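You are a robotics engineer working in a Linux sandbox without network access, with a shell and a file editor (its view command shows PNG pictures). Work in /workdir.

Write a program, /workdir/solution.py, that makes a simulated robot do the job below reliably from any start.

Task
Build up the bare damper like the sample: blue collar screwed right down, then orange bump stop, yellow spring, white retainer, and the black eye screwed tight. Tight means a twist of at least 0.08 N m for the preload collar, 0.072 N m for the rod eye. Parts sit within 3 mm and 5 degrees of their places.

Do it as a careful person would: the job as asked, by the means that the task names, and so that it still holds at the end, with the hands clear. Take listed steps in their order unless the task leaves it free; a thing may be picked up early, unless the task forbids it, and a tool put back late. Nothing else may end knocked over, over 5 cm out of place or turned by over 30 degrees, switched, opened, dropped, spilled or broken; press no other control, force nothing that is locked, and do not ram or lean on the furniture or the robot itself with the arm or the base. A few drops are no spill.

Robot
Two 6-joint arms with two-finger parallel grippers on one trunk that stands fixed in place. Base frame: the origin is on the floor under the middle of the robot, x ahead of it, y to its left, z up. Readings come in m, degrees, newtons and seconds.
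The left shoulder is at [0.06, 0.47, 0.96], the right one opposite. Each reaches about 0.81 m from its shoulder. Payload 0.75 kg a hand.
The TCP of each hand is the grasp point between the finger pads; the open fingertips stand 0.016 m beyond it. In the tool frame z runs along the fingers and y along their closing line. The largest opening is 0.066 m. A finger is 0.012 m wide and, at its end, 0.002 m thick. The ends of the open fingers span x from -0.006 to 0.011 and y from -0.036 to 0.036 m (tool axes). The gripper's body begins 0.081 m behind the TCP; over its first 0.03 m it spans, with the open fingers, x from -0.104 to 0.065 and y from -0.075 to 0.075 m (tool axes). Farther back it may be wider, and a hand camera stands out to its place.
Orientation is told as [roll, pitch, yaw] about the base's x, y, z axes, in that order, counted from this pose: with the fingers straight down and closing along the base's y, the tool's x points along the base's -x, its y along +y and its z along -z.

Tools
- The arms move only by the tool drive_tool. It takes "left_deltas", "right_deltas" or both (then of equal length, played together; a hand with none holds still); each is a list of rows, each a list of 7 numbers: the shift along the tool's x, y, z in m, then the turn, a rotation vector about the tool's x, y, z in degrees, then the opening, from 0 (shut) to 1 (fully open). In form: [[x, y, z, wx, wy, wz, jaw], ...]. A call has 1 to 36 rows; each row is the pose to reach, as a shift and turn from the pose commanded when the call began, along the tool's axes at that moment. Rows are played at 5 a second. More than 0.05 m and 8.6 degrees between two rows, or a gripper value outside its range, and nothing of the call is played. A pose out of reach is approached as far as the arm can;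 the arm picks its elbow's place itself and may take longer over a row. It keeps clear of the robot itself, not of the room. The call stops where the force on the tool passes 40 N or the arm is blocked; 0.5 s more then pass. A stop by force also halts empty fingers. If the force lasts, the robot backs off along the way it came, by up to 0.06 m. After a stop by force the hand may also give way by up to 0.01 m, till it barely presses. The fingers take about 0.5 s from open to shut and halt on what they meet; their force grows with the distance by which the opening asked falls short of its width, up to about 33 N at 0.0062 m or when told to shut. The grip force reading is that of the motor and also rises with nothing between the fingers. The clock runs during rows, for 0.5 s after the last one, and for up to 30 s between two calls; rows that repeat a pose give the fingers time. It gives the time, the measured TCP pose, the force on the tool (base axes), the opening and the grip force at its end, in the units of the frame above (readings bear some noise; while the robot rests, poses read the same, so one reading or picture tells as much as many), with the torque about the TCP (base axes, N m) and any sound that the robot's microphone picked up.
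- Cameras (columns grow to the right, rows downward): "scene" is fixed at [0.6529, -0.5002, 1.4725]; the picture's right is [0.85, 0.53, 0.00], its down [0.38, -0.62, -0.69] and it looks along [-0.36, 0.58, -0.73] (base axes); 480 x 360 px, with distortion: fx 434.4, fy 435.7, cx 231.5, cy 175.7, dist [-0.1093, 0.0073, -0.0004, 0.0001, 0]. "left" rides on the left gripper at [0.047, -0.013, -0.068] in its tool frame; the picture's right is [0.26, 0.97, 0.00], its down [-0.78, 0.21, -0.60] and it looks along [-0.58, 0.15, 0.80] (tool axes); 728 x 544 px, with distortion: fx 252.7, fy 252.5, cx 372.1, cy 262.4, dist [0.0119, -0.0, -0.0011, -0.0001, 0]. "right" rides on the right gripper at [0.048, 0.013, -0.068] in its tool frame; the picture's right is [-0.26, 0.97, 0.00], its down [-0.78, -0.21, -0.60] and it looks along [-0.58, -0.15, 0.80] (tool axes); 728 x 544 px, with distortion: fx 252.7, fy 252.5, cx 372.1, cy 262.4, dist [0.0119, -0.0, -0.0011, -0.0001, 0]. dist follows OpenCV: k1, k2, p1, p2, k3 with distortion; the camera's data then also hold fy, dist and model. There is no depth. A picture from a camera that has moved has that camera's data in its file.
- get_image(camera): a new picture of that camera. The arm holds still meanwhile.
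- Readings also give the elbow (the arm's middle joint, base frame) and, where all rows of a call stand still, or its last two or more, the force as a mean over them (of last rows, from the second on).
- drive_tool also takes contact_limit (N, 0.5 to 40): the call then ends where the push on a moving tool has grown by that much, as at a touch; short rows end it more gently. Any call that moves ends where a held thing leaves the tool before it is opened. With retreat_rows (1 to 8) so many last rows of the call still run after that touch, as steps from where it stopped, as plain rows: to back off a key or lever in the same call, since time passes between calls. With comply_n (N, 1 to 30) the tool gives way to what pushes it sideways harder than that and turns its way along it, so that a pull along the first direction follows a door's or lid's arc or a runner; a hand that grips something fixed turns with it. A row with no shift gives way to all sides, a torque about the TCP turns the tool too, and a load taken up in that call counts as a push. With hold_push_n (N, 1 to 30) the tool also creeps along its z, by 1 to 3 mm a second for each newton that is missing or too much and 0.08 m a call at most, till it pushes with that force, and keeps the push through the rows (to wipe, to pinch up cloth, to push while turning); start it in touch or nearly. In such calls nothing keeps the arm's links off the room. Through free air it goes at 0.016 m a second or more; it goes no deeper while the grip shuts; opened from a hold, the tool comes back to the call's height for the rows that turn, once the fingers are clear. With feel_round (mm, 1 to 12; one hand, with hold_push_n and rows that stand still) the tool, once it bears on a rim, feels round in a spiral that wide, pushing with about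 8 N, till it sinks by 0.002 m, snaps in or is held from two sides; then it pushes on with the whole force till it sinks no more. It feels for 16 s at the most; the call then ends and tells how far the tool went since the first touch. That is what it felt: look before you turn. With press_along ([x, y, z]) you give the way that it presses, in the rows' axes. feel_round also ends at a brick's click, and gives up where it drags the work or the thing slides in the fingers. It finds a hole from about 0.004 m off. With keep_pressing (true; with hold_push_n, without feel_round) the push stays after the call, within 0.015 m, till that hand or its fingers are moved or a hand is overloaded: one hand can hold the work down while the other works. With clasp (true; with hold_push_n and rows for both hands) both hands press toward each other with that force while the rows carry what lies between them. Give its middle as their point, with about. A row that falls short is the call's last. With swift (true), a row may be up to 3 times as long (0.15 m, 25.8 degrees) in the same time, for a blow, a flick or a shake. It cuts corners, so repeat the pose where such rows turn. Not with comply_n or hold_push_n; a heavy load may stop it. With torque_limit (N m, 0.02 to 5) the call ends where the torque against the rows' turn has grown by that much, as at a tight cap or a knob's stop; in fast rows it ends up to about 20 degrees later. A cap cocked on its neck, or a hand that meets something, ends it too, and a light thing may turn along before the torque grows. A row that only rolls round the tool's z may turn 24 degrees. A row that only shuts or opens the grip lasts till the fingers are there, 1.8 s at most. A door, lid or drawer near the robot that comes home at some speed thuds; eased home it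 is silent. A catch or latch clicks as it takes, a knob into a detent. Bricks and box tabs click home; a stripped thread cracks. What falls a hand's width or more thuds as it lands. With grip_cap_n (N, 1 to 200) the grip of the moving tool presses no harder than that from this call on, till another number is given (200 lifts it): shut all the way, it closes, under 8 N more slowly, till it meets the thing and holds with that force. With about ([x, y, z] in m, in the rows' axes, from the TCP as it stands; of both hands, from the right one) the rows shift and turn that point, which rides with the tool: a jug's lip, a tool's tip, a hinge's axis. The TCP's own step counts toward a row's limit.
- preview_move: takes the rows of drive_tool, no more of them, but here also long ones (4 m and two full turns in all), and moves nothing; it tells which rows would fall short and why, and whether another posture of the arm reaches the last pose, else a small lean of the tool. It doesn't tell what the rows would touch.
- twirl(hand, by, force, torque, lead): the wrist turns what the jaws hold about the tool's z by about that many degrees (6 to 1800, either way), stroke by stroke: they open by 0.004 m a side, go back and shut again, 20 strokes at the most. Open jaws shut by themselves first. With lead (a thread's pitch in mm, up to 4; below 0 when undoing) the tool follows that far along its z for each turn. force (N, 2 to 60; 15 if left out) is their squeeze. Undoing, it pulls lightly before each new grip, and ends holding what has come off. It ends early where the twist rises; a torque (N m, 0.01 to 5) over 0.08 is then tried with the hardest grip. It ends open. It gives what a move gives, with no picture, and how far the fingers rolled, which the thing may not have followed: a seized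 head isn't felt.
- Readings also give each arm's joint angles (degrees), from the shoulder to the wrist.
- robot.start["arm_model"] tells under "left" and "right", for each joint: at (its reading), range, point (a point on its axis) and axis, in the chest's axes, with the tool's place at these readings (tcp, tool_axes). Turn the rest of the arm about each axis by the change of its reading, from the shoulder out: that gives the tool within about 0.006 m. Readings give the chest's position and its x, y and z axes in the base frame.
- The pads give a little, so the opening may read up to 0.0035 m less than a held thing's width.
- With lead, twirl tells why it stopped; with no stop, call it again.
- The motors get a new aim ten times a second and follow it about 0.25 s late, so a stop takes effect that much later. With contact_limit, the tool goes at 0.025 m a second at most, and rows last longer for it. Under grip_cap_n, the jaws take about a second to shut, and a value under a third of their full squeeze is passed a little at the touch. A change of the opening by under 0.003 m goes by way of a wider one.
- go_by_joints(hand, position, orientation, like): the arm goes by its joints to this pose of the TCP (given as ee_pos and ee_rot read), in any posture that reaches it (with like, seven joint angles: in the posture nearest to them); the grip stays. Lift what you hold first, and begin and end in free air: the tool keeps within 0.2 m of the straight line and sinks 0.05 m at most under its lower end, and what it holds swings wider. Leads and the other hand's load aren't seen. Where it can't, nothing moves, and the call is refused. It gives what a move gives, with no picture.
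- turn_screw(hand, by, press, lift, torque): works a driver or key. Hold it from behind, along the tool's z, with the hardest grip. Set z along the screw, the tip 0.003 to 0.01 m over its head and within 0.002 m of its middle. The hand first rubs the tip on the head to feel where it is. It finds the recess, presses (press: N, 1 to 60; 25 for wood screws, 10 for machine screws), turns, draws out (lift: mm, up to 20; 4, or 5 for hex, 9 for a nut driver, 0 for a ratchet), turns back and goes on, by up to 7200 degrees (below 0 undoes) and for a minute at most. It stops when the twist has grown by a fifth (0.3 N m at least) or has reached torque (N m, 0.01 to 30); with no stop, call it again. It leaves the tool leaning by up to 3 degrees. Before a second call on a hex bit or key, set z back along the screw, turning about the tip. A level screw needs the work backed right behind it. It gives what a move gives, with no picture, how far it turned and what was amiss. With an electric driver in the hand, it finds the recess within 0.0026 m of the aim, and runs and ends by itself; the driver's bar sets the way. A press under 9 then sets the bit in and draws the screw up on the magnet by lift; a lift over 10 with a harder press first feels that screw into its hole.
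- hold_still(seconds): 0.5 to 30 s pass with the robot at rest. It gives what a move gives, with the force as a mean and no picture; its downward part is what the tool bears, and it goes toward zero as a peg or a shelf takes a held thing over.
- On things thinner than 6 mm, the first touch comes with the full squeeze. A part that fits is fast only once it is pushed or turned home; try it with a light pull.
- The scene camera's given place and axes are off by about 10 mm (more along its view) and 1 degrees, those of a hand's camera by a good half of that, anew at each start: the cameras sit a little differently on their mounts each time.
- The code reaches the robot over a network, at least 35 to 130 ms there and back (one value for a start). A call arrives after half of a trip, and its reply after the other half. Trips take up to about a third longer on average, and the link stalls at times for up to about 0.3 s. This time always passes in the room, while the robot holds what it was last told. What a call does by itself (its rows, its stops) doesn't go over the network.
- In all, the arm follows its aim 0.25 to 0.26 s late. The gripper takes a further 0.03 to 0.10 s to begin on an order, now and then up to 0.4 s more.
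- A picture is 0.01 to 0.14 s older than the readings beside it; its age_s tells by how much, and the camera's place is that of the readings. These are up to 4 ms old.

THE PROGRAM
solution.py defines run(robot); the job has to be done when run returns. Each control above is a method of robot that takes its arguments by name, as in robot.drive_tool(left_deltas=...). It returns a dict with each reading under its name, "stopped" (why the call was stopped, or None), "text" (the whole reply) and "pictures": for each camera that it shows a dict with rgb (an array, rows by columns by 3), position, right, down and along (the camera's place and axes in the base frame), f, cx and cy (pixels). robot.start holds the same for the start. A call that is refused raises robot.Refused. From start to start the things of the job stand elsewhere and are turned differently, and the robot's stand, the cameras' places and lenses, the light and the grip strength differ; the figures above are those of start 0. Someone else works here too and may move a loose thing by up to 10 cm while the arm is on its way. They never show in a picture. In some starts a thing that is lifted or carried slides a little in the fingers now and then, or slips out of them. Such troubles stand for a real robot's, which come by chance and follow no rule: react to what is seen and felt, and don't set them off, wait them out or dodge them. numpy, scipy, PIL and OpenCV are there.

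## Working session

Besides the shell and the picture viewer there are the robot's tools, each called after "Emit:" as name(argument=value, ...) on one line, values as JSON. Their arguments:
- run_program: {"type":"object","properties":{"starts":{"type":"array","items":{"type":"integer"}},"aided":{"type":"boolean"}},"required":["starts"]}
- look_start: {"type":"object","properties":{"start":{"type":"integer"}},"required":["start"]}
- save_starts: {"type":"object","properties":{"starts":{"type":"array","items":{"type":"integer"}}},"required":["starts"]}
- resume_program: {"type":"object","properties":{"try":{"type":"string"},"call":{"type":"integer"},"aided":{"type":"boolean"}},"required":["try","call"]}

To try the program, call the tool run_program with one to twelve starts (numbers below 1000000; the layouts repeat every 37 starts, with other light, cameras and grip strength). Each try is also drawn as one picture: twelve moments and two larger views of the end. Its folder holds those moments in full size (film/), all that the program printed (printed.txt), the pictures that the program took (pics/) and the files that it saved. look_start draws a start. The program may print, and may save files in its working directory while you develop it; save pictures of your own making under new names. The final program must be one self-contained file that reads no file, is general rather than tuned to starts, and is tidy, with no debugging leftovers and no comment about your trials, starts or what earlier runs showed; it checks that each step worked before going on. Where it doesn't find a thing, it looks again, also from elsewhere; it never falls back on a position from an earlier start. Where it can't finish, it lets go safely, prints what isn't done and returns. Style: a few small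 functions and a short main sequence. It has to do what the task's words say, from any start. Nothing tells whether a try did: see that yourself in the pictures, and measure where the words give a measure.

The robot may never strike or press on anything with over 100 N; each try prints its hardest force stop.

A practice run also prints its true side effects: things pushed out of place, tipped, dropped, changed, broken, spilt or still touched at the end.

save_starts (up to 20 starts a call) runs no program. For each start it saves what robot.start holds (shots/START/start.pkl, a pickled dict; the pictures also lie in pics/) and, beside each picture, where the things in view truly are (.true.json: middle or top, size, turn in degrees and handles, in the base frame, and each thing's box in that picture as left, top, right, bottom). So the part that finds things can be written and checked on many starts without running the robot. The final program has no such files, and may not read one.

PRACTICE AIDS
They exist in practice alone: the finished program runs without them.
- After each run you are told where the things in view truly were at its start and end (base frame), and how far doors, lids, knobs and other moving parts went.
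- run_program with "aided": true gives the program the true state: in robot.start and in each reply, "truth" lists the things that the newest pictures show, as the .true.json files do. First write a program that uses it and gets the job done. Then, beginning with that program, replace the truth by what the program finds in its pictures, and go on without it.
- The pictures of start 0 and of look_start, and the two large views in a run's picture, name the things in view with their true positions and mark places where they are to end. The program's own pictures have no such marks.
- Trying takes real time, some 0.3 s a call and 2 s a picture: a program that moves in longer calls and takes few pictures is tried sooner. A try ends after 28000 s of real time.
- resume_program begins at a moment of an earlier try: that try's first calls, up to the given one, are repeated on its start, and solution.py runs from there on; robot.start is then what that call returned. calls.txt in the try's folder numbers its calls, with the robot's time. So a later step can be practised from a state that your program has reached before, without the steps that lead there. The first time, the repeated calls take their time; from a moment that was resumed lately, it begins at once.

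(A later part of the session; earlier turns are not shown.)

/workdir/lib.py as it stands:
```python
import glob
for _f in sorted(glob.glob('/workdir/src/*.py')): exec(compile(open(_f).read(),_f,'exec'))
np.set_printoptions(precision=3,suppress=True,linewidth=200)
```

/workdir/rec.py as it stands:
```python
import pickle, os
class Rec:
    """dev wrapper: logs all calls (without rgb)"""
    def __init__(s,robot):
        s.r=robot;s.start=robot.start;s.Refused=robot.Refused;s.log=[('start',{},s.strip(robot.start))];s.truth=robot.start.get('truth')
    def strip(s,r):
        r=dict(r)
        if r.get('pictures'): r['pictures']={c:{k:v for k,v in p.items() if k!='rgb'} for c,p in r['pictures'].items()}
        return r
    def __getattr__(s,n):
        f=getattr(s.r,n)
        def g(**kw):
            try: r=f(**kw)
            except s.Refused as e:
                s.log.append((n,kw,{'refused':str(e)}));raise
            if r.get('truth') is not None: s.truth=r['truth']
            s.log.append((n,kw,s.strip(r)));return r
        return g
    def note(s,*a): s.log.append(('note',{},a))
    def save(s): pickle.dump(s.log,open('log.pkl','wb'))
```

View /tmp/s320_a.png

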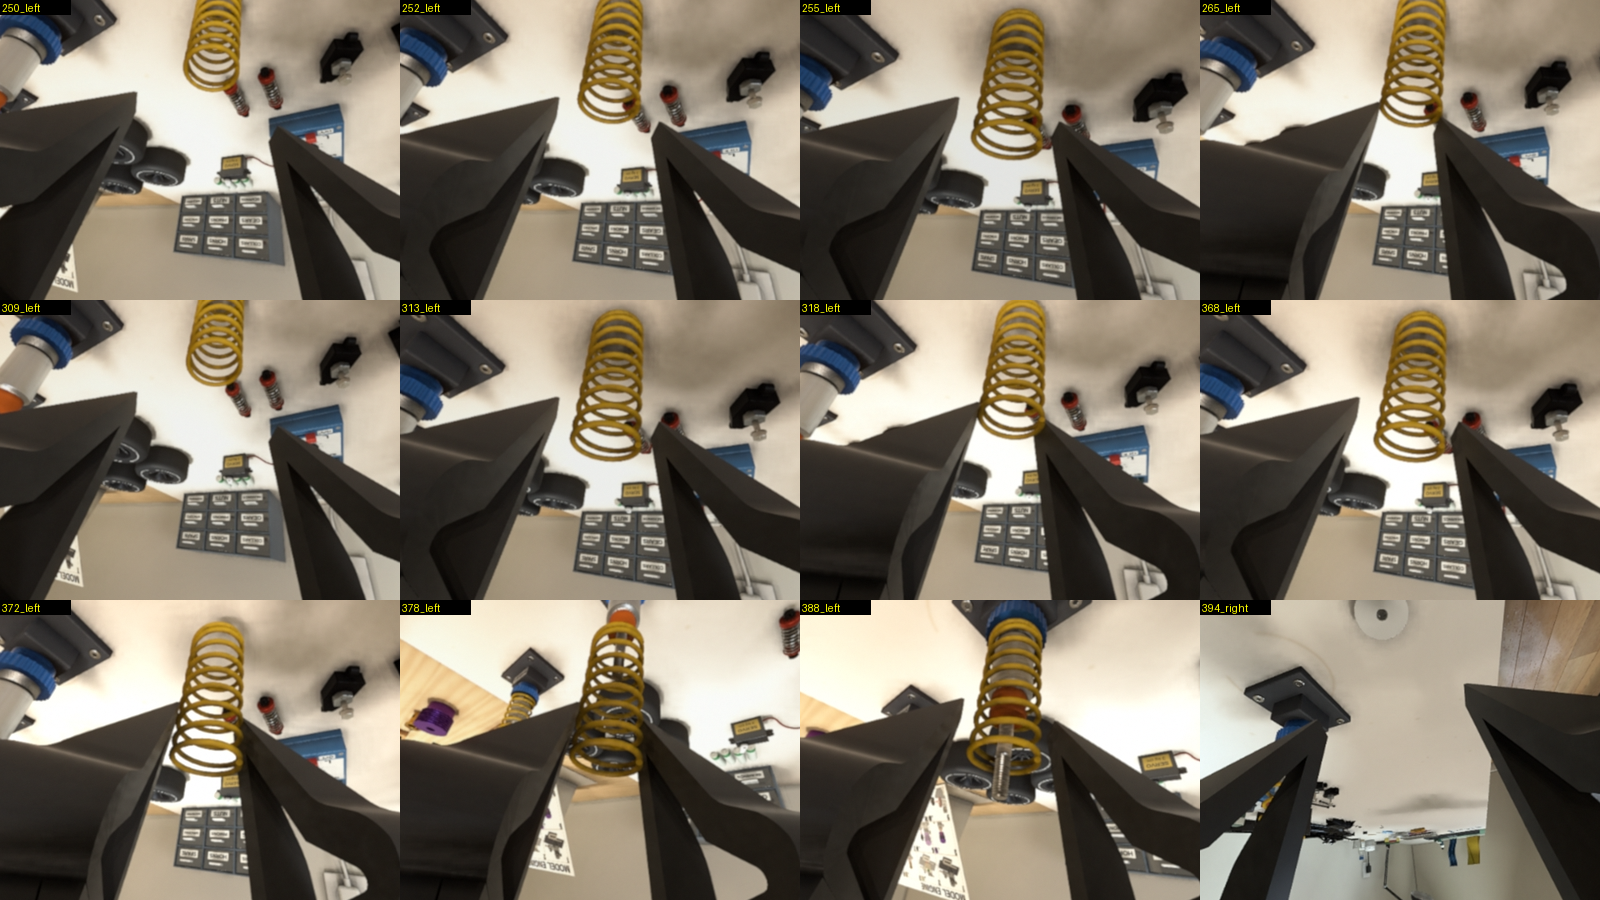

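View /tmp/s320_b.png

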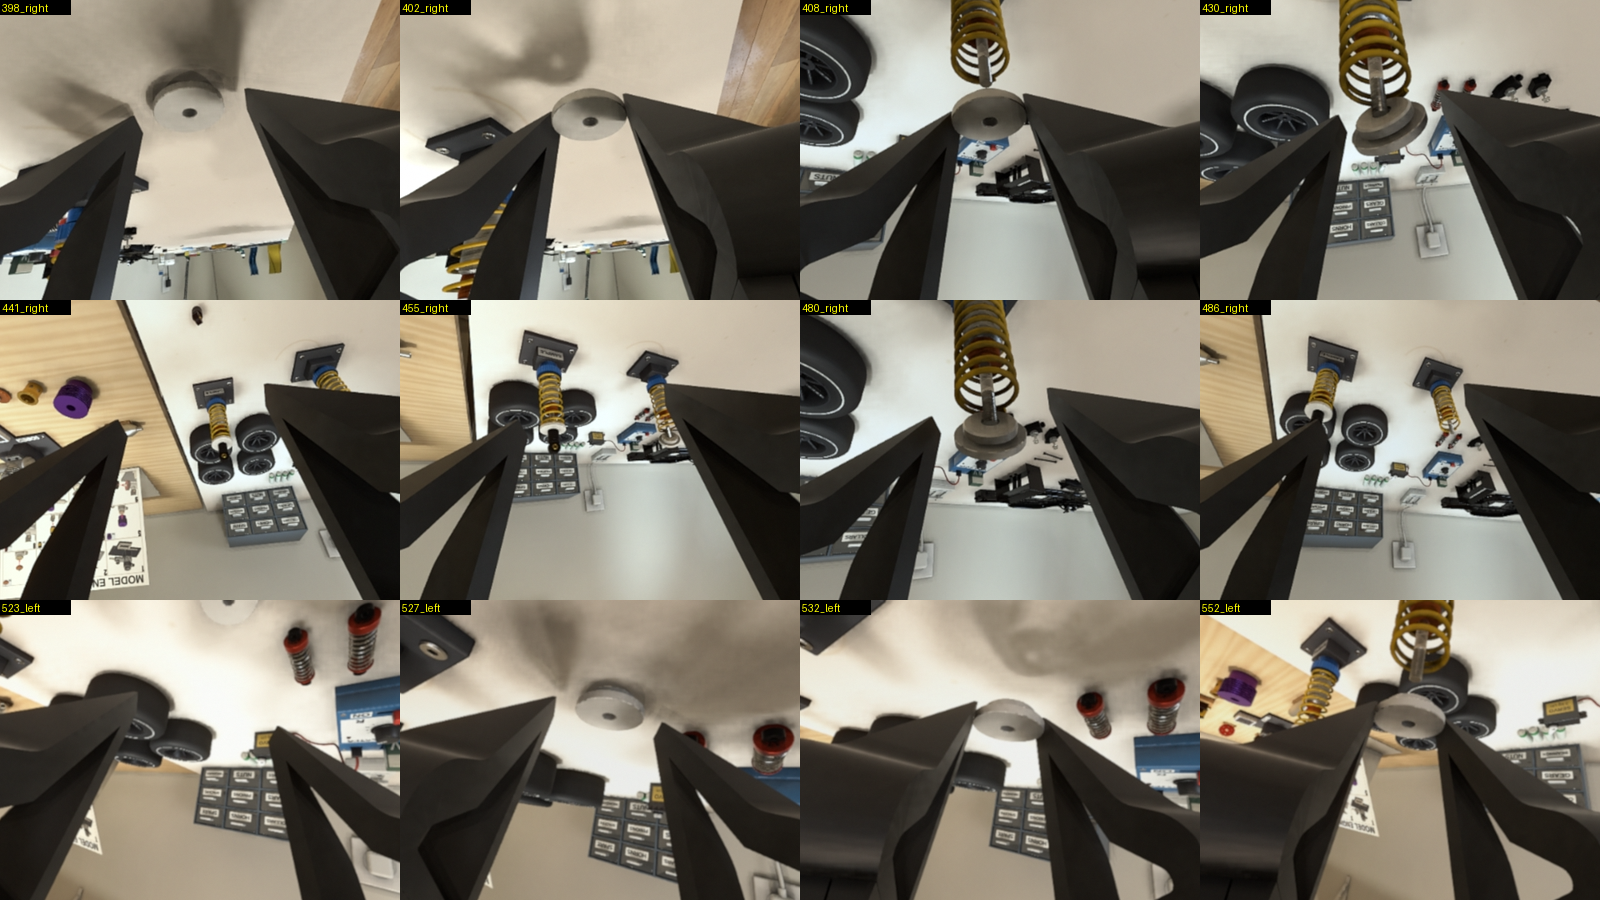

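```bash
cd /workdir && sed -n 958,1135p solution.py; sed -n 358,396p runs/047_start320/calls.txt | tr '\n' ';'; echo; sed -n 426,438p runs/047_start320/calls.txt | tr '\n' ';'; echo; ls
```

```text
    def sight(self, view):
        """Finds the damper's axis at the part's height anew; gives the damper's pose."""
        height = self.place[2, 3] - TABLE
        stand = self.calibration.sight(view, [(self.part.radius, height, height + self.part.height)])
        self.foot = carry(stand, (height - 0.012) * UP) - (height - 0.012) * UP
        return stand

    def lower(self, height, pace=0.004, **options):
        self.arm.move(self.at(height), pace, rest=2, **options)
        self.feel()

    def peck(self, top, aside):
        """Lines the part up just over a height and lets the shoulder alone lower it; True if it goes on."""
        arm, point = self.arm, self.seat[:3, 3]
        T, J = arm.jacobian(arm.q + arm.errors[:6])
        way = J[:3, 1] + np.cross(J[3:, 1], T[:3, :3] @ point)
        entry = carry(self.at(top, aside=aside), point)
        arm.settle(entry + 0.005 * way / way[2], point, within=(0.0006, 0.002), tries=6)
        arm.lead[1:3] = 1, 0
        aim = np.r_[arm.aim[0], arm.aim_for(arm.q)[1:3], arm.aim[3:]]
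        sink = self.height - top + 0.004
        for count in range(6):
            if arm.force[2] > PRESSED:
                break
            height, aim[1], sink = self.height, aim[1] - sink / way[2], 0.003
            arm.drive([(arm.aim + aim) / 2] + [aim] * 3, free=False)
            if self.height < top - 0.0025:
                return True
            if count >= 2 and height - self.height < 0.0003:
                break
        return False

    def caught(self):
        """True if the rod keeps the part from following the arm from side to side; then that is where it is."""
        self.lower(ROD[2] - 0.007, free=False)
        aim, places = self.arm.aim, []
        for way in (1, -1, 0):
            self.arm.drive([aim + way * SWAY] * 3, free=False)
            places.append(self.place[:3, 3])
        if norm((places[0] - places[1])[:2]) > 0.55 * SWAY[0] * norm((self.foot - self.arm.points[1])[:2]):
            return False
        self.seat[:3, 3] += (self.foot - np.mean(places, axis=0)) * [1, 1, 0] @ self.arm.tool[:3, :3]
        return True

    def slip_over(self, top):
        """Brings the part's hole over what ends at that height, each time trying the likeliest spot that is left."""
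        odds, drift = np.exp(-0.5 * norm(SPOTS / (0.0016, 0.0012), axis=1) ** 2), np.zeros(2)
        for count in range(16):
            self.lower(top + 0.011, free=count == 0)
            if count % 2 == 0:
                self.sight(self.look())
            aside = SPOTS[odds.argmax()]
            if self.peck(top, aside - drift) and (top < ROD[2] or self.caught()):
                return
            landed = carry(inv(spot(self.foot, self.yaw)), self.place[:3, 3])[:2]
            odds *= 1 - 0.75 * np.exp(-(norm(SPOTS - landed, axis=1) / 0.001) ** 4)
            drift += np.clip(landed - aside, -0.002, 0.002) / 2
        raise Failed("it does not go on")

    def swing(self, yaw, height, pace=7.5, **options):
        """Turns the hand about the damper's axis, by `pace` degrees a row; True if it met resistance."""
        start, last = self.height, self.yaw + (yaw_of(self.place) - self.yaw + np.pi) % (2 * np.pi) - np.pi
        steps = np.linspace(0, 1, int(abs(yaw - last) / deg(pace)) + 2)[1:]
        self.yaw = yaw
        poses = [self.at(start + (height - start) * min(1, 3 * s), last + s * (yaw - last)) for s in steps]
        return self.arm.follow(poses, **options)

    def let_go(self):
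        self.arm.grip(2 * self.part.radius + 0.014)
        self.seat = inv(grasp(self.part, self.lean))

    def take(self, height, yaw):
        """Grips the part where it sits on the damper."""
        height -= 0.0015 * (self.part is COLLAR)
        self.swing(yaw, height + 0.001)
        self.arm.settle(self.foot + height * UP, self.seat[:3, 3], within=(0.0015, 0.0028))
        self.arm.grip(0)

    def stroke(self, by, push, pace, torque):
        """Turns the part clockwise by up to an angle; gives the angle and whether it met that torque."""
        start = self.yaw
        stopped = self.swing(max(self.yaws[0], start - by), self.height - push, pace, free=False, torque_limit=torque)
        angle = (start - yaw_of(self.place) + 1) % (2 * np.pi) - 1
        self.yaw = start - angle
        return angle, stopped

    def screw(self, left):
        """Turns the part down by about so far: till two gentle strokes in a row stop, then three times firmly."""
        tight, stopped = 0, False
        for count in range(60):
            if tight < 2:
                by = deg(60) if stopped or left < 0 else np.pi
                angle, stopped = self.stroke(by, 0.003 if count < 3 else 0.001, 7.5, GENTLE)
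            else:
                angle, stopped = self.stroke(deg(50), 0, 3, FIRM)
            left -= PITCH * angle / (2 * np.pi)
            tight = tight + 1 if stopped or (tight >= 2 and left < 0.001) else 0
            if tight == 5:
                return
            if left < -0.004:
                break
            self.let_go()
            self.take(self.part.seat + max(0, left), self.yaws[-1])
            self.feel()
        raise Failed("it does not get tight")

    def sweep(self):
        """Works round the eye's head from one end of the hand's range; True after two strokes on its flats."""
        yaw, strokes = self.yaws[-1], 0
        while strokes < 2 and yaw > self.yaws[0] + deg(12):
            self.take(HEAD.seat, yaw)
            flat = 0.005 < self.arm.width < 0.012
            self.stroke(deg(25), 0.001, 3, HARD)
            yaw, strokes = self.yaw if flat else yaw - deg(25), strokes + flat
            self.let_go()
        return strokes == 2

    def work_past(self, height, times):
        """Presses the part down to a height, twisting it to and fro so that it comes off any edge that it hangs on."""
        for count in range(10):
            yaw = np.clip(self.middle + deg(30) * (-1) ** count, self.yaws[0], self.yaws[-1])
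            extra = 0.001 * count * (self.height > height)
            self.swing(yaw, min(self.height, height) - 0.004 - extra, free=False)
            self.feel()
            times -= self.height < height
            if not times:
                return True
        return False

    def lead_down(self, height):
        """Leads the part from a height on the damper down to its seat; False if it is felt to hang on the way."""
        part = self.part
        if part is RETAINER:
            return self.work_past(part.seat + 0.0017, 2 if height > SHOULDER else 6)
        if part is STOP and self.height > SHOULDER - 0.004 and not self.work_past(SHOULDER - 0.004, 1):
            return False
        if part is SPRING:
            self.lower(part.seat + 0.009, free=False)
            self.sight(self.look())
            self.arm.settle(self.foot + (part.seat + 0.004) * UP, self.seat[:3, 3], (0.0006, 0.003), 5, free=False)
        self.lower(min(self.height, part.seat + part.thread) - 0.001, free=False)
        if part.thread:
            self.screw(min(height - part.seat, part.thread))
        return True

    def seen_height(self):
        view = View(self.arm)
        return height_on_rod(self.part, view, inv(self.sight(view)) @ view.camera)

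    def regrip(self, height):
        """Takes hold of the part again where it is seen to lie on the damper."""
        self.take(height, self.middle)
        self.feel()
        self.seat = self.seat @ pose((height - self.height) * UP)

    def work_home(self, height):
        """Brings the part down from a height, lets go, and sees that it sits on its seat."""
        for _ in range(4):
            down = self.lead_down(height)
            self.let_go()
            height = self.seen_height()
            if down and height < self.part.seat + 0.002:
                return
            self.regrip(height)
        raise Failed("it does not come down to its seat")


# ---------------------------------------------------------------- the job

SURVEY = [((0.30, 0.20, 1.02), (0, -15, -20)), ((0.28, 0.10, 1.00), (0, -20, 5)), ((0.36, 0.06, 0.97), (0, -10, 45)),
          ((0.34, 0.00, 0.98), (0, -5, -55)), ((0.42, 0.10, 0.97), (15, 10, -45)), ((0.45, 0.12, 0.98), (0, -15, -100)),
          ((0.50, 0.20, 0.98), (0, -20, -140)), ((0.32, 0.22, 0.96), (0, -35, -55))]      # for the left arm
VARIED = [((0, 0, 0), 0), ((-0.03, 0.03, 0), 15), ((0.02, -0.03, 0), -15)]              # shifts and turns of those
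CLEAR = 0.175                                   # height over the table at which things may pass anywhere
ATTEMPTS = 6
ON_TABLE = [0.01, 0.01, 0.001, 1e-4, 1e-4, 1e-4]


358 723.2 s get_image;359 725.5 s drive_tool;360 727.4 s drive_tool;361 729.0 s drive_tool;362 730.8 s drive_tool;363 730.8 s get_image;364 732.1 s drive_tool;365 733.5 s drive_tool;366 734.8 s drive_tool;367 736.2 s drive_tool;368 737.5 s drive_tool;369 738.9 s drive_tool;370 740.4 s drive_tool;371 741.6 s drive_tool;372 742.7 s drive_tool;373 743.9 s drive_tool;374 745.5 s drive_tool;375 747.9 s drive_tool;376 750.3 s drive_tool;377 752.4 s drive_tool;378 754.8 s drive_tool;379 757.2 s drive_tool;380 759.5 s drive_tool;381 761.7 s drive_tool;382 764.1 s drive_tool;383 766.6 s drive_tool;384 768.4 s drive_tool;385 768.5 s get_image;386 769.9 s drive_tool;387 771.1 s drive_tool;388 772.2 s drive_tool;389 773.4 s drive_tool;390 774.5 s drive_tool;391 775.7 s drive_tool;392 776.8 s drive_tool;393 778.6 s drive_tool;394 782.0 s drive_tool;395 782.0 s get_image;396 784.4 s drive_tool;
426 838.5 s get_image;427 846.8 s drive_tool;428 848.1 s drive_tool;429 852.7 s drive_tool;430 854.2 s drive_tool;431 856.6 s drive_tool;432 856.6 s get_image;433 857.5 s drive_tool;434 858.7 s drive_tool;435 860.3 s drive_tool;436 862.1 s drive_tool;437 864.9 s drive_tool;438 864.9 s get_image;
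__pycache__
ba.py
build.py
cal.pkl
dev.py
dev_solution.py
ed.py
final.py
final_045.py
fitstand.py
good_029.py
good_038.py
harness.py
kin.py
lib.py
lk.py
logs.py
montage.py
off.py
pics
rec.py
replay.py
runs
sfm.py
shots
solution.py
src
start0
survey_x.pkl
t_back.py
t_band.py
t_band2.py
t_cal.py
t_clutter.py
t_col.py
t_cover.py
t_curve.py
t_dims.py
t_drift.py
t_dump.py
t_epi.py
t_epi2.py
t_est.py
t_est0.py
t_est3.py
t_est4.py
t_est5.py
t_est_data.py
t_ext.py
t_eye.py
t_eyeturn.py
t_find.py
t_finger.py
t_hand.py
t_hand2.py
t_head.py
t_j7.py
t_lag.py
t_lag2.py
t_log.py
t_look.py
t_look2.py
t_margin.py
t_mem.py
t_ortho.py
t_peckf.py
t_phase.py
t_pickcmp.py
t_pickfit.py
t_picks.py
t_plan.py
t_plan2.py
t_plan3.py
t_rel.py
t_rel2.py
t_ret.py
t_ret2.py
t_ret3.py
t_rod.py
t_rod2.py
t_seen.py
t_sight.py
t_slide.py
t_slides.py
t_spring.py
t_stats.py
t_stock.py
t_survey.py
t_sweep.py
t_tau.py
t_tau2.py
t_tight.py
t_tmp.py
t_total.py
t_truth.py
t_v.py
view
```

```bash
cd /workdir && sed -n 1,260p solution.py
```

```text
"""Builds up the bare damper: collar, bump stop, spring, retainer and rod eye."""
import itertools
from contextlib import suppress

import cv2
import numpy as np
from scipy import ndimage
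from scipy.optimize import least_squares, minimize
from scipy.spatial.transform import Rotation

TABLE = 0.75
OPENING = 0.066
UP = np.array([0.0, 0.0, 1.0])
deg = np.radians


class Failed(Exception):
    """A step that could not be done."""


# ---------------------------------------------------------------- geometry

def turn(vector):
    return Rotation.from_rotvec(vector).as_matrix()


def pose(position=(0, 0, 0), rotation=np.eye(3)):
    T = np.tile(np.eye(4), np.shape(rotation)[:-2] + (1, 1))
    T[..., :3, :3], T[..., :3, 3] = rotation, position
    return T


def step(six):
    """The pose for a shift and a rotation vector."""
    return pose(six[:3], turn(six[3:]))


def gap(A, B):
    """Shift and rotation vector that lead from pose B to pose A."""
    return np.r_[A[:3, 3] - B[:3, 3], Rotation.from_matrix(A[:3, :3] @ B[:3, :3].T).as_rotvec()]


def carry(T, points):
    return np.asarray(points) @ T[:3, :3].T + T[:3, 3]


def attitude(roll, pitch, yaw):
    """Tool axes for angles in degrees, counted as the robot counts them."""
    return Rotation.from_euler("xyz", [roll, pitch, yaw], degrees=True).as_matrix() * [-1, 1, -1]


def yaw_of(T):
    return np.arctan2(-T[0, 1], T[1, 1])


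def unit(v):
    return v / np.linalg.norm(v, axis=-1, keepdims=True)


inv, norm = np.linalg.inv, np.linalg.norm


# ---------------------------------------------------------------- arms

JOINTS = [0, 1, 3, 4, 5, 6]
SLACK = deg([0.13, 0.8, 0.4, 0.17, 0.2, 0.2])   # about how far a joint's aim must lead before it moves
SAG, DRAG = deg([-3.9, 2.6])                    # the shoulder's sag and further slack for each metre of reach
NUDGE = deg([0.03, 0.1, 0.08])                  # least change of aim for a joint that sticks


class Arm:
    """One arm: kinematics, the errors found in its readings, and friction-aware motion."""

    def __init__(self, robot, name):
        self.robot, self.name, self.side = robot, name, 1 if name == "left" else -1
        start = robot.start
        model = start["arm_model"][name]
        chest = pose(start["chest position"], np.array(start["chest axes"]).T)
        self.zero, self.limits = deg(model["at"])[JOINTS], deg(model["range"])[JOINTS]
        self.points = carry(chest, model["point"])[JOINTS]
        self.axes = unit(np.array(model["axis"])[JOINTS] @ chest[:3, :3].T)
        self.home = chest @ pose(model["tcp"], Rotation.from_matrix(np.array(model["tool_axes"]).T).as_matrix())
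        self.upper, self.fore = norm(self.points[[2, 4]] - self.points[[1, 2]], axis=1)
        self.errors = np.zeros(12)              # six joint offsets, then the camera's seat
        self.friction = np.ones(6)              # each joint's slack as a multiple of the usual one
        self.lead = np.zeros(6)                 # where in its slack the aim lies, from -1 to 1
        self.outline = None
        self.read(start)
        self.aim, self.jaw = self.q.copy(), min(self.width, OPENING)

    def links(self, q):
        T = np.eye(4)
        for i in range(6):
            R = turn(np.multiply.outer(q[..., i] - self.zero[i], self.axes[i]))
            T = T @ pose(self.points[i] - R @ self.points[i], R)
            yield T

    def fk(self, q):
        return list(self.links(q))[-1] @ self.home

    def jacobian(self, q):
        links = np.array(list(self.links(q)))
        axes = np.einsum("nij,nj->ni", links[:, :3, :3], self.axes)
        points = np.einsum("nij,nj->ni", links[:, :3, :3], self.points) + links[:, :3, 3]
        T = links[-1] @ self.home
        return T, np.c_[np.cross(axes, T[:3, 3] - points), axes].T

    def ik(self, T, seed):
        """The joint readings at which the tool truly has pose T."""
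        q = seed + self.errors[:6]
        for _ in range(40):
            now, J = self.jacobian(q)
            error = gap(T, now)
            if abs(error).max() < 1e-5:
                break
            change = np.linalg.solve(J.T @ J + 1e-6 * np.eye(6), J.T @ error)
            q = q + change * min(1, 0.3 / abs(change).max())
            q[2] = max(q[2], deg(18))
        return q - self.errors[:6]

    def wrist(self, T):
        """The wrist's offset from the shoulder at a tool pose."""
        return T[:3, 3] - T[:3, 2] * norm(self.home[:3, 3] - self.points[4]) - self.points[1]

    def heading(self, place):
        return np.arctan2(*(place - self.points[1])[1::-1])

    def overreach(self, T):
        """By how much a tool pose lies too far out, for a bent elbow and a shoulder short of its stop."""
        slope = np.arccos((self.points[2, 2] - self.points[1, 2]) / self.upper)
        lowest = slope + self.limits[1, 1] + self.errors[1] - self.zero[1] - deg(2.5)
        out, up = self.upper * np.array([np.sin(lowest), np.cos(lowest)])
        wrist = self.wrist(T)
        beyond = norm(wrist[:2]) - out - np.sqrt(max(0, self.fore ** 2 - min(0, wrist[2] - up) ** 2))
        return max(beyond, norm(wrist) - 0.985 * (self.upper + self.fore))

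    def bent(self, T):
        """True if the wrist is well bent, and not backward, at a tool pose; a straight one would spin."""
        wrist = self.wrist(T)
        along = (wrist @ wrist + self.upper ** 2 - self.fore ** 2) / (2 * norm(wrist))
        upward = unit(UP - wrist * wrist[2] / (wrist @ wrist))
        elbow = along * unit(wrist) + np.sqrt(max(0, self.upper ** 2 - along ** 2)) * upward
        forearm = unit(wrist - elbow)
        return forearm @ T[:3, 2] < np.cos(deg(17)) and np.cross(np.cross(UP, wrist), forearm) @ T[:3, 2] > 0

    def drawn_in(self, T):
        """The pose, drawn toward the shoulder as far as needed to reach it."""
        for _ in range(3):
            T = pose(-max(0, self.overreach(T)) * unit(self.wrist(T) * [1, 1, 0])) @ T
        return T

    def read(self, reply):
        """Takes in a reply; the tool's position sharpens the rounded joint angles."""
        q = deg(reply[self.name + "_joint angles"])[JOINTS]
        T, J = self.jacobian(q)
        self.q = q + np.linalg.pinv(J[:3]) @ (reply[self.name + "_ee_pos"] - T[:3, 3])
        self.width, self.force, self.reply = reply[self.name + "_grip_width"], reply[self.name + "_ft_force"], reply

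    @property
    def tool(self):
        return self.fk(self.q + self.errors[:6])

    def slack(self, q):
        """The middle and half the width of the range of aims at which the joints stay at these readings."""
        reach = np.eye(6)[1] * (norm(self.wrist(self.fk(q))[:2]) - 0.3)
        return q + SAG * reach, self.friction * (SLACK + DRAG * reach)

    def aim_for(self, q):
        middle, half = self.slack(q)
        return middle + self.lead * half

    def learn(self, moved):
        """Corrects the aim, which drifts from row to row, and the friction by where a free move has ended."""
        middle, half = self.slack(self.q)
        slid = (abs(self.lead) > 0.99) & (self.lead * moved > deg(0.08))
        lead = np.where(slid, self.lead, np.clip((self.aim - middle) / half, -1, 1))
        miss = self.aim - middle - lead * half
        self.aim -= 0.5 * miss
        self.friction = np.clip(self.friction * (1 + 0.07 * lead * miss / half), 0.5, 2)

    def play(self, aims, jaw=None, free=True, **options):
        """Plays joint aims as the rows of one call; `free` tells that the hand touches nothing."""
        self.jaw = self.jaw if jaw is None else float(np.clip(jaw, 0, OPENING))
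        steps = inv(self.fk(self.aim)) @ self.fk(np.array(aims))
        turns = Rotation.from_matrix(steps[:, :3, :3]).as_rotvec(degrees=True)
        rows = np.c_[steps[:, :3, 3], turns, np.full(len(aims), self.jaw / OPENING)]
        before = self.q
        try:
            self.read(self.robot.drive_tool(**{self.name + "_deltas": rows.tolist()}, **options))
        except self.robot.Refused as refusal:
            raise Failed(f"a move was refused ({refusal})") from refusal
        self.aim = aims[-1].copy()
        if self.reply["stopped"]:
            self.aim = self.q.copy()
            if "left the tool" in self.reply["stopped"]:
                raise Failed("it slipped out of the fingers")
            if "torque_limit" not in options:
                raise Failed("the hand met something")
        elif "out of reach" in self.reply["text"]:
            self.aim = self.aim_for(self.q)
        elif free:
            self.learn(self.q - before)

    def drive(self, aims, **options):
        """Goes through joint aims, in rows and calls that are short enough; True if a torque stopped it."""
        rows = []
        for last, aim in itertools.pairwise([self.aim, *aims]):
            size = gap(self.fk(aim), self.fk(last))
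            count = int(max(norm(size[:3]) / 0.045, norm(size[3:]) / deg(8), abs(aim - last).max() / deg(16))) + 1
            rows += list(np.linspace(last, aim, count + 1)[1:])
        for i in range(0, len(rows), 36):
            self.play(rows[i:i + 36], **options)
            if self.reply["stopped"]:
                return True
        return False

    def follow(self, poses, rest=0, **options):
        """Leads the tool through true poses, each joint's aim ahead by its friction."""
        q, aims = self.q, []
        for T in poses:
            previous, q = q, self.ik(T, q)
            self.lead = np.clip(self.lead + 4 * (q - previous) / SLACK, -1, 1)
            aims.append(self.aim_for(q))
        return self.drive(aims + aims[-1:] * rest, **options)

    def move(self, T, pace=0.03, **options):
        """Goes straight to a true pose, by at most `pace` metres a row, easing in and out."""
        start = self.tool
        spin = self.twist(T) - self.twist(start)
        way = gap(pose(T[:3, 3], turn(-spin * UP) @ T[:3, :3]), start)
        count = int(1.5 * max(norm(way[:3]) / pace, np.hypot(spin, norm(way[3:])) / deg(8))) + 1
        poses = [pose(start[:3, 3] + s * way[:3], turn(s * spin * UP) @ turn(s * way[3:]) @ start[:3, :3])
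                 for s in (1 - np.cos(np.linspace(0, np.pi, count + 1)[1:])) / 2]
        self.follow([self.drawn_in(T) for T in poses[:-1]] + poses[-1:], **options)

    def twist(self, T):
        """The tool's yaw, counted so that the wrist need not pass its stop between two such values."""
        heading = self.heading(T[:3, 3])
        return heading + (yaw_of(T) - heading + np.pi) % (2 * np.pi) - np.pi

    def settle(self, place, point=(0, 0, 0), within=(0.0007, 0.001), tries=10, free=True):
        """Brings a point of the tool to a place, sideways and in height, by the three big joints."""
        for _ in range(tries):
            T, J = self.jacobian(self.q + self.errors[:6])
            error = place - carry(T, point)
            if norm(error[:2]) < within[0] and abs(error[2]) < within[1]:
                return True
            J = J[:3, :3] + np.cross(J[3:, :3].T, T[:3, :3] @ point).T
            change = np.zeros(6)
            for joints in ([0, 2], [0, 1, 2]):
                change[joints] = np.linalg.lstsq((J.T * [1, 1, within[0] / within[1] * 0.5])[joints].T,
                                                 error * [1, 1, within[0] / within[1] * 0.5])[0]
                if abs(error - J @ change[:3])[2] < 0.8 * within[1]:
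                    break
            needed = norm(J[:2] * change[:3], axis=0) / within[0] + abs(J[2] * change[:3]) / within[1] > 0.35
            way, aim = np.sign(change[:3]) * needed, self.aim.copy()
            self.lead[:3] = np.where(needed, way, self.lead[:3])
            aim[:3] += way * np.maximum(way * (self.aim_for(self.q + change) - aim)[:3], NUDGE)
            self.drive([aim] * 3, free=free)
        return False
```

```bash
cd /workdir; echo ------; cat build.py; echo ------; cat dev.py; ls src
```

```text
------
"""python build.py [out] : concatenates src/*.py without the dev lines"""
import glob,sys
text=''.join(l for f in sorted(glob.glob('/workdir/src/*.py')) for l in open(f) if not l.rstrip().endswith('# dev'))
out=sys.argv[1] if len(sys.argv)>1 else '/workdir/final.py'
open(out,'w').write(text);compile(text,out,'exec');print(out,text.count('\n'),'lines')
------
import json, pickle, numpy as np, cv2
from PIL import Image
from scipy.spatial.transform import Rotation as Rot
np.set_printoptions(precision=4,suppress=True,linewidth=200)
def load(path):
    d=json.load(open(path.replace('.png','.json')))
    d={k:(np.array(v) if isinstance(v,list) else v) for k,v in d.items()}
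    d['rgb']=np.array(Image.open(path).convert('RGB'));return d
def K(p): return np.array([[p['f'],0,p['cx']],[0,p['fy'],p['cy']],[0,0,1.]])
def Rc(p):
    R=np.column_stack([p['right'],p['down'],p['along']]);u,_,v=np.linalg.svd(R);return u@v
def proj(p,X,R=None,t=None):
    R=Rc(p) if R is None else R; t=p['position'] if t is None else t
    Xc=(np.atleast_2d(X)-t)@R
    return cv2.projectPoints(Xc,np.zeros(3),np.zeros(3),K(p),np.array(p['dist'],float))[0][:,0]
def ray(p,uv,R=None):
    R=Rc(p) if R is None else R
    n=cv2.undistortPoints(np.array(uv,float).reshape(-1,1,2),K(p),np.array(p['dist'],float))[:,0]
    return np.c_[n,np.ones(len(n))]@R.T
def onplane(p,uv,z):
    d=ray(p,uv);return p['position']+d*((z-p['position'][2])/d[:,2])[:,None]
def truth(i):
    d={}
    for c in ['scene','left','right']:
        for t in json.load(open(f'/workdir/shots/{i}/pics/000_{c}.true.json'))['things']:
            d.setdefault(t['name'],[])
            if not any(t['centre']==u['centre'] for u in d[t['name']]): d[t['name']].append(t)
    return d
10_geometry.py
20_arm.py
30_view.py
40_calibration.py
50_parts.py
60_plan.py
70_hold.py
80_job.py
```

```bash
cd /workdir && cat replay.py; echo -----; cat harness.py | head -80; echo -----; cat logs.py | head -60
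```

```text
"""python replay.py RUN : runs solution.py against the logged replies of a run (offline debugging)"""
import sys,os,importlib,logs
class End(BaseException): pass
class Replay:
    class Refused(Exception): pass
    def __init__(s,run):
        s.L=[e for e in logs.load(run) if e[0]!='note'];s.start=s.L[0][2];s.i=1
    def __getattr__(s,n):
        def f(**kw):
            if s.i>=len(s.L) or s.L[s.i][0]!=n: raise End(f'log ends/differs at {s.i}: {n}')
            s.i+=1;return s.L[s.i-1][2]
        return f
if __name__=='__main__':
    R=Replay(sys.argv[1]);sys.path.insert(0,'/workdir');os.makedirs('/tmp/rp',exist_ok=True);os.chdir('/tmp/rp')
    import solution
    try: solution.run(R)
    except End as e: print(e)
-----
"""dev harness: checkpoints for resume_program"""
import pickle,glob,os,sys,traceback,time
import lib
from lib import *
from rec import Rec
def getpart(n): return [p for p in PARTS+[HEAD] if p.name==n][0]
Part.__reduce__=lambda s:(getpart,(s.name,))
class P(pickle.Pickler):
    def persistent_id(s,o): return 'robot' if isinstance(o,Rec) else None
def calls(robot): return robot.base+len([e for e in robot.log if e[0] not in('note','start') and 'refused' not in e[2]])
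def dbg(*a,**k):
    with open('dbg.txt','a') as f: print(*a,file=f,**k)
if "runs" in os.getcwd() or os.path.basename(sys.argv[0]) in ("replay.py",) or not os.path.basename(sys.argv[0]).startswith(("t_","-")): lib.print=dbg
def save(robot,name,state):
    n=calls(robot)
    with open(f'ck_{name}.pkl','wb') as f: P(f).dump((n,state))
    dbg(f'== checkpoint {name} call {n}')
def load(robot,run,name):
    class U(pickle.Unpickler):
        def persistent_load(s,i): return robot
    n,state=U(open(f'/workdir/runs/{run}/ck_{name}.pkl','rb')).load()
    if robot is not None: robot.base=n
    return state
def wrap(f):
    def run(robot):
        robot=Rec(robot);robot.base=0
        def TRUTH(part,place=None):
            t=tr(robot,TN[part.name])
            if not t: return 'T?'
            if place is None: return f"T{np.round(np.array(t['centre'])*1000).astype(int)} y{t['yaw']:.0f} t{t['tilt']}"
            if sys._getframe(1).f_code.co_name=='pick': lib.GAUGE[part.name]=carry(place,(0.037 if part is SPRING else part.height/2)*UP)-t['centre']
            return f"E{((carry(place,(0.037 if part is SPRING else part.height/2)*UP)-t['centre'])*1000).round(1)} t{t['tilt']}/{np.degrees(np.arccos(min(1,place[2,2]))):.0f}"
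        lib.TRUTH=TRUTH
        lib.CHECK=lambda n,state:save(robot,n,state)
        def EVENT(part,trouble):
            last=[e for e in robot.log if e[0]=='drive_tool' and 'time' in e[2]][-1]
            h='left' if 'left_deltas' in last[1] else 'right'
            m=f"!! call {calls(robot)} {part.name}: {trouble} hand z{last[2][h+'_ee_pos'][2]} {TRUTH(part)}";print(m);dbg(m)
        lib.EVENT=EVENT
        try: f(robot)
        except Exception as e: dbg(traceback.format_exc());print(repr(e))
        robot.save()
        print(' | '.join(p.name.split()[-1]+' '+TRUTH(p) for p in PARTS))
    return run
def tr(robot,name):
    for t in robot.truth or []:
        if t['name']==name: return t
TN={'blue collar':'preload collar','orange bump stop':'bump stop','yellow spring':'coil spring','white retainer':'spring retainer','black rod eye':'rod eye'}
def tell(robot,part,label=''):
    t=tr(robot,TN[part.name])
    print('  TRUTH',label,part.name,t and {k:t[k] for k in('centre','yaw','tilt','foot_top_z')})
_drive=Arm.play
def drive(s,aims,*a,**k):
    q0,a0=s.q.copy(),s.aim.copy()
    r=_drive(s,aims,*a,**k)
    if isinstance(s.robot,Rec): s.robot.note('drive',s.name,a0,np.array(aims),q0,s.q.copy(),(lambda m,h:np.array([m-s.q-h,m-s.q+h]))(*s.slack(s.q)))
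    return r
Arm.play=drive
lib.EXTRA=0
_look=Hold.look
def look(s):
    robot=s.arm.robot;before=s.seat.copy();view=_look(s)
    if isinstance(robot,Rec):
        if not hasattr(s,'first'): s.first=before
        with open('looks.pkl','ab') as f: pickle.dump(dict(n=calls(robot),part=s.part.name,before=before,after=s.seat.copy(),first=s.first,tool=s.arm.tool,truth=tr(robot,TN[s.part.name]),gauge=lib.GAUGE.get(s.part.name),lean=s.lean),f)
    return view
Hold.look=look
lib.GAUGE={}
-----
import pickle,glob,numpy as np
from PIL import Image
np.set_printoptions(precision=3,suppress=True,linewidth=200)
def load(run):
    """list of (name,kw,reply) with rgb restored"""
    L=pickle.load(open(f'/workdir/runs/{run}/log.pkl','rb'))
    files=[f for f in sorted(glob.glob(f'/workdir/runs/{run}/pics/*.png'),key=lambda f:int(f.split('/')[-1].split('_')[0])) if not f.split('/')[-1].startswith('000')]
    G=[e for e in L if e[0]=='get_image'];files=files[len(files)-len(G):]
    for e,f in zip(G,files):
        c=e[1]['camera'];assert c in f
        e[2]['pictures'][c]['rgb']=np.array(Image.open(f).convert('RGB'));e[2]['file']=f
    return L
def shots(L):
    last=L[0][2];out=[]
    for n,kw,r in L:
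        if n=='get_image': out.append((kw['camera'],last,r['pictures'][kw['camera']],r.get('truth')))
        elif n!='note' and 'time' in r: last=r
    return out
SURVEY=[f'008_start{i}' for i in [0,1,2,3,5,7,9,17,20,28]]
```

```bash
cd /workdir && python3 build.py /tmp/check.py && cmp /tmp/check.py final_045.py && echo same && cat dev_solution.py && cat t_log.py && cat rec.py && cp -r src /tmp/src_v8 && cp dev_solution.py solution.py
```

```text
/tmp/check.py 1384 lines
same
import sys
sys.path.insert(0,'/workdir')
import harness

run=harness.wrap(harness.lib.run)
import sys,logs,numpy as np
L=logs.pickle.load(open(f'runs/{sys.argv[1]}/log.pkl','rb'))
a=int(sys.argv[2]) if len(sys.argv)>2 else 0
b=int(sys.argv[3]) if len(sys.argv)>3 else 10**9
n=0
for name,kw,r in L[1:]:
    if name=='note': continue
    n+=1
    if n<a or n>b or name=='get_image': continue
    if 'refused' in r: print(n,name,r);continue
    h='left' if 'left_deltas' in kw or kw.get('hand')=='left' else 'right'
    rows=kw.get(h+'_deltas',[[0]*7])
    print(n,h[0],len(rows),np.round(np.array(rows[-1])*[1000,1000,1000,1,1,1,66],1),'|',r['time'],np.round(r[h+'_ee_pos'],4),r[h+'_joint angles'],'F',r[h+'_ft_force'],'M',r[h+'_moment'],r[h+'_grip_width'],r[h+'_gripper_force'],r['stopped'] or '',{k:v for k,v in kw.items() if 'deltas' not in k} or '')
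import pickle, os
class Rec:
    """dev wrapper: logs all calls (without rgb)"""
    def __init__(s,robot):
        s.r=robot;s.start=robot.start;s.Refused=robot.Refused;s.log=[('start',{},s.strip(robot.start))];s.truth=robot.start.get('truth')
    def strip(s,r):
        r=dict(r)
        if r.get('pictures'): r['pictures']={c:{k:v for k,v in p.items() if k!='rgb'} for c,p in r['pictures'].items()}
        return r
    def __getattr__(s,n):
        f=getattr(s.r,n)
        def g(**kw):
            try: r=f(**kw)
            except s.Refused as e:
                s.log.append((n,kw,{'refused':str(e)}));raise
            if r.get('truth') is not None: s.truth=r['truth']
            s.log.append((n,kw,s.strip(r)));return r
        return g
    def note(s,*a): s.log.append(('note',{},a))
    def save(s): pickle.dump(s.log,open('log.pkl','wb'))
```

Emit:
run_program(starts=[320], aided=true)

```text
start 320: the program ran to its end; ended at 910 s after 443 calls; force stops 0; side effects: none; picture: runs/048_start320/film.png
truly, at the start (base frame, m): bump stop middle [0.353, 0.089, 0.756], turned 113.0 degrees; coil spring middle [0.483, 0.073, 0.787], turned 74.0 degrees; spring retainer middle [0.334, -0.091, 0.754], turned -169.0 degrees; preload collar middle [0.389, 0.026, 0.754], turned -133.0 degrees; rod eye middle [0.321, -0.223, 0.765], turned 22.0 degrees; wide model wheel middle [0.58, -0.24, 0.776], turned -90.0 degrees; narrow model wheel middle [0.575, -0.135, 0.771], turned -40.0 degrees; cooling head middle [0.41, -0.455, 0.764], turned -90.0 degrees; silencer middle [0.515, -0.428, 0.757], turned -90.0 degrees; wide model wheel middle [0.685, -0.24, 0.776], turned -65.0 degrees; narrow model wheel middle [0.68, -0.135, 0.771], turned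 -15.0 degrees; cylinder liner middle [0.39, -0.525, 0.755], turned -90.0 degrees; model shock absorber middle [0.567, 0.05, 0.757], turned -90.0 degrees; wheel nut middle [0.565, 0.185, 0.78], turned -70.0 degrees; shock absorber rod middle [0.592, 0.05, 0.757], slid to -0.0 (shut 0.0, open 0.011)
truly, at the end (base frame, m): bump stop middle [0.435, -0.04, 0.844], turned 73.0 degrees; coil spring middle [0.435, -0.039, 0.833], turned 66.0 degrees; spring retainer middle [0.435, -0.04, 0.869], turned -175.0 degrees; preload collar middle [0.435, -0.04, 0.791], turned -100.0 degrees; rod eye middle [0.435, -0.04, 0.889], turned -68.0 degrees; cooling head middle [0.41, -0.455, 0.764], turned -90.0 degrees; silencer middle [0.515, -0.428, 0.757], turned -90.0 degrees
truly, parts that move: shock absorber rod slides from 0 (shut) to 11 (open) mm: -0 at the start, -0 to -0 on the way, -0 at the end; tester switch slides from 0 (shut) to 10 (open) mm: 0 at the start, 0 to 0 on the way, 0 at the end; tester knob turns from 0 (shut) to 135 (open) degrees: 45 at the start, 45 to 45 on the way, 45 at the end; servo arm turns from -70 (shut) to 70 (open) degrees: 20 at the start, 20 to 20 on the way, 20 at the end; top desk cabinet drawer slides from 0 (shut) to 315 (open) mm: 0 at the start, 0 to 0 on the way, 0 at the end
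!! call 151 orange bump stop: it is not where it was hand z0.7993 T[295  52 756] y118 t0
collar T[435 -40 791] y-100 t0 | stop T[435 -40 844] y73 t0 | spring T[435 -39 833] y66 t0 | retainer T[435 -40 869] y-175 t0 | eye T[435 -40 889] y-68 t0
```

```bash
cd /workdir && cat > probe.py <<'E'
import sys
sys.path.insert(0,'/workdir')
import dev
def run(robot):
    s=robot.start
    print({k:s[k] for k in s if k.startswith('right') or k in('time','stopped')})
    r=robot.get_image(camera='right')
    for t in r.get('truth') or []:
        if 'retainer' in t['name'] or 'spring' in t['name']: print(t)
E
cp probe.py solution.py
```

```text
(no output)
```

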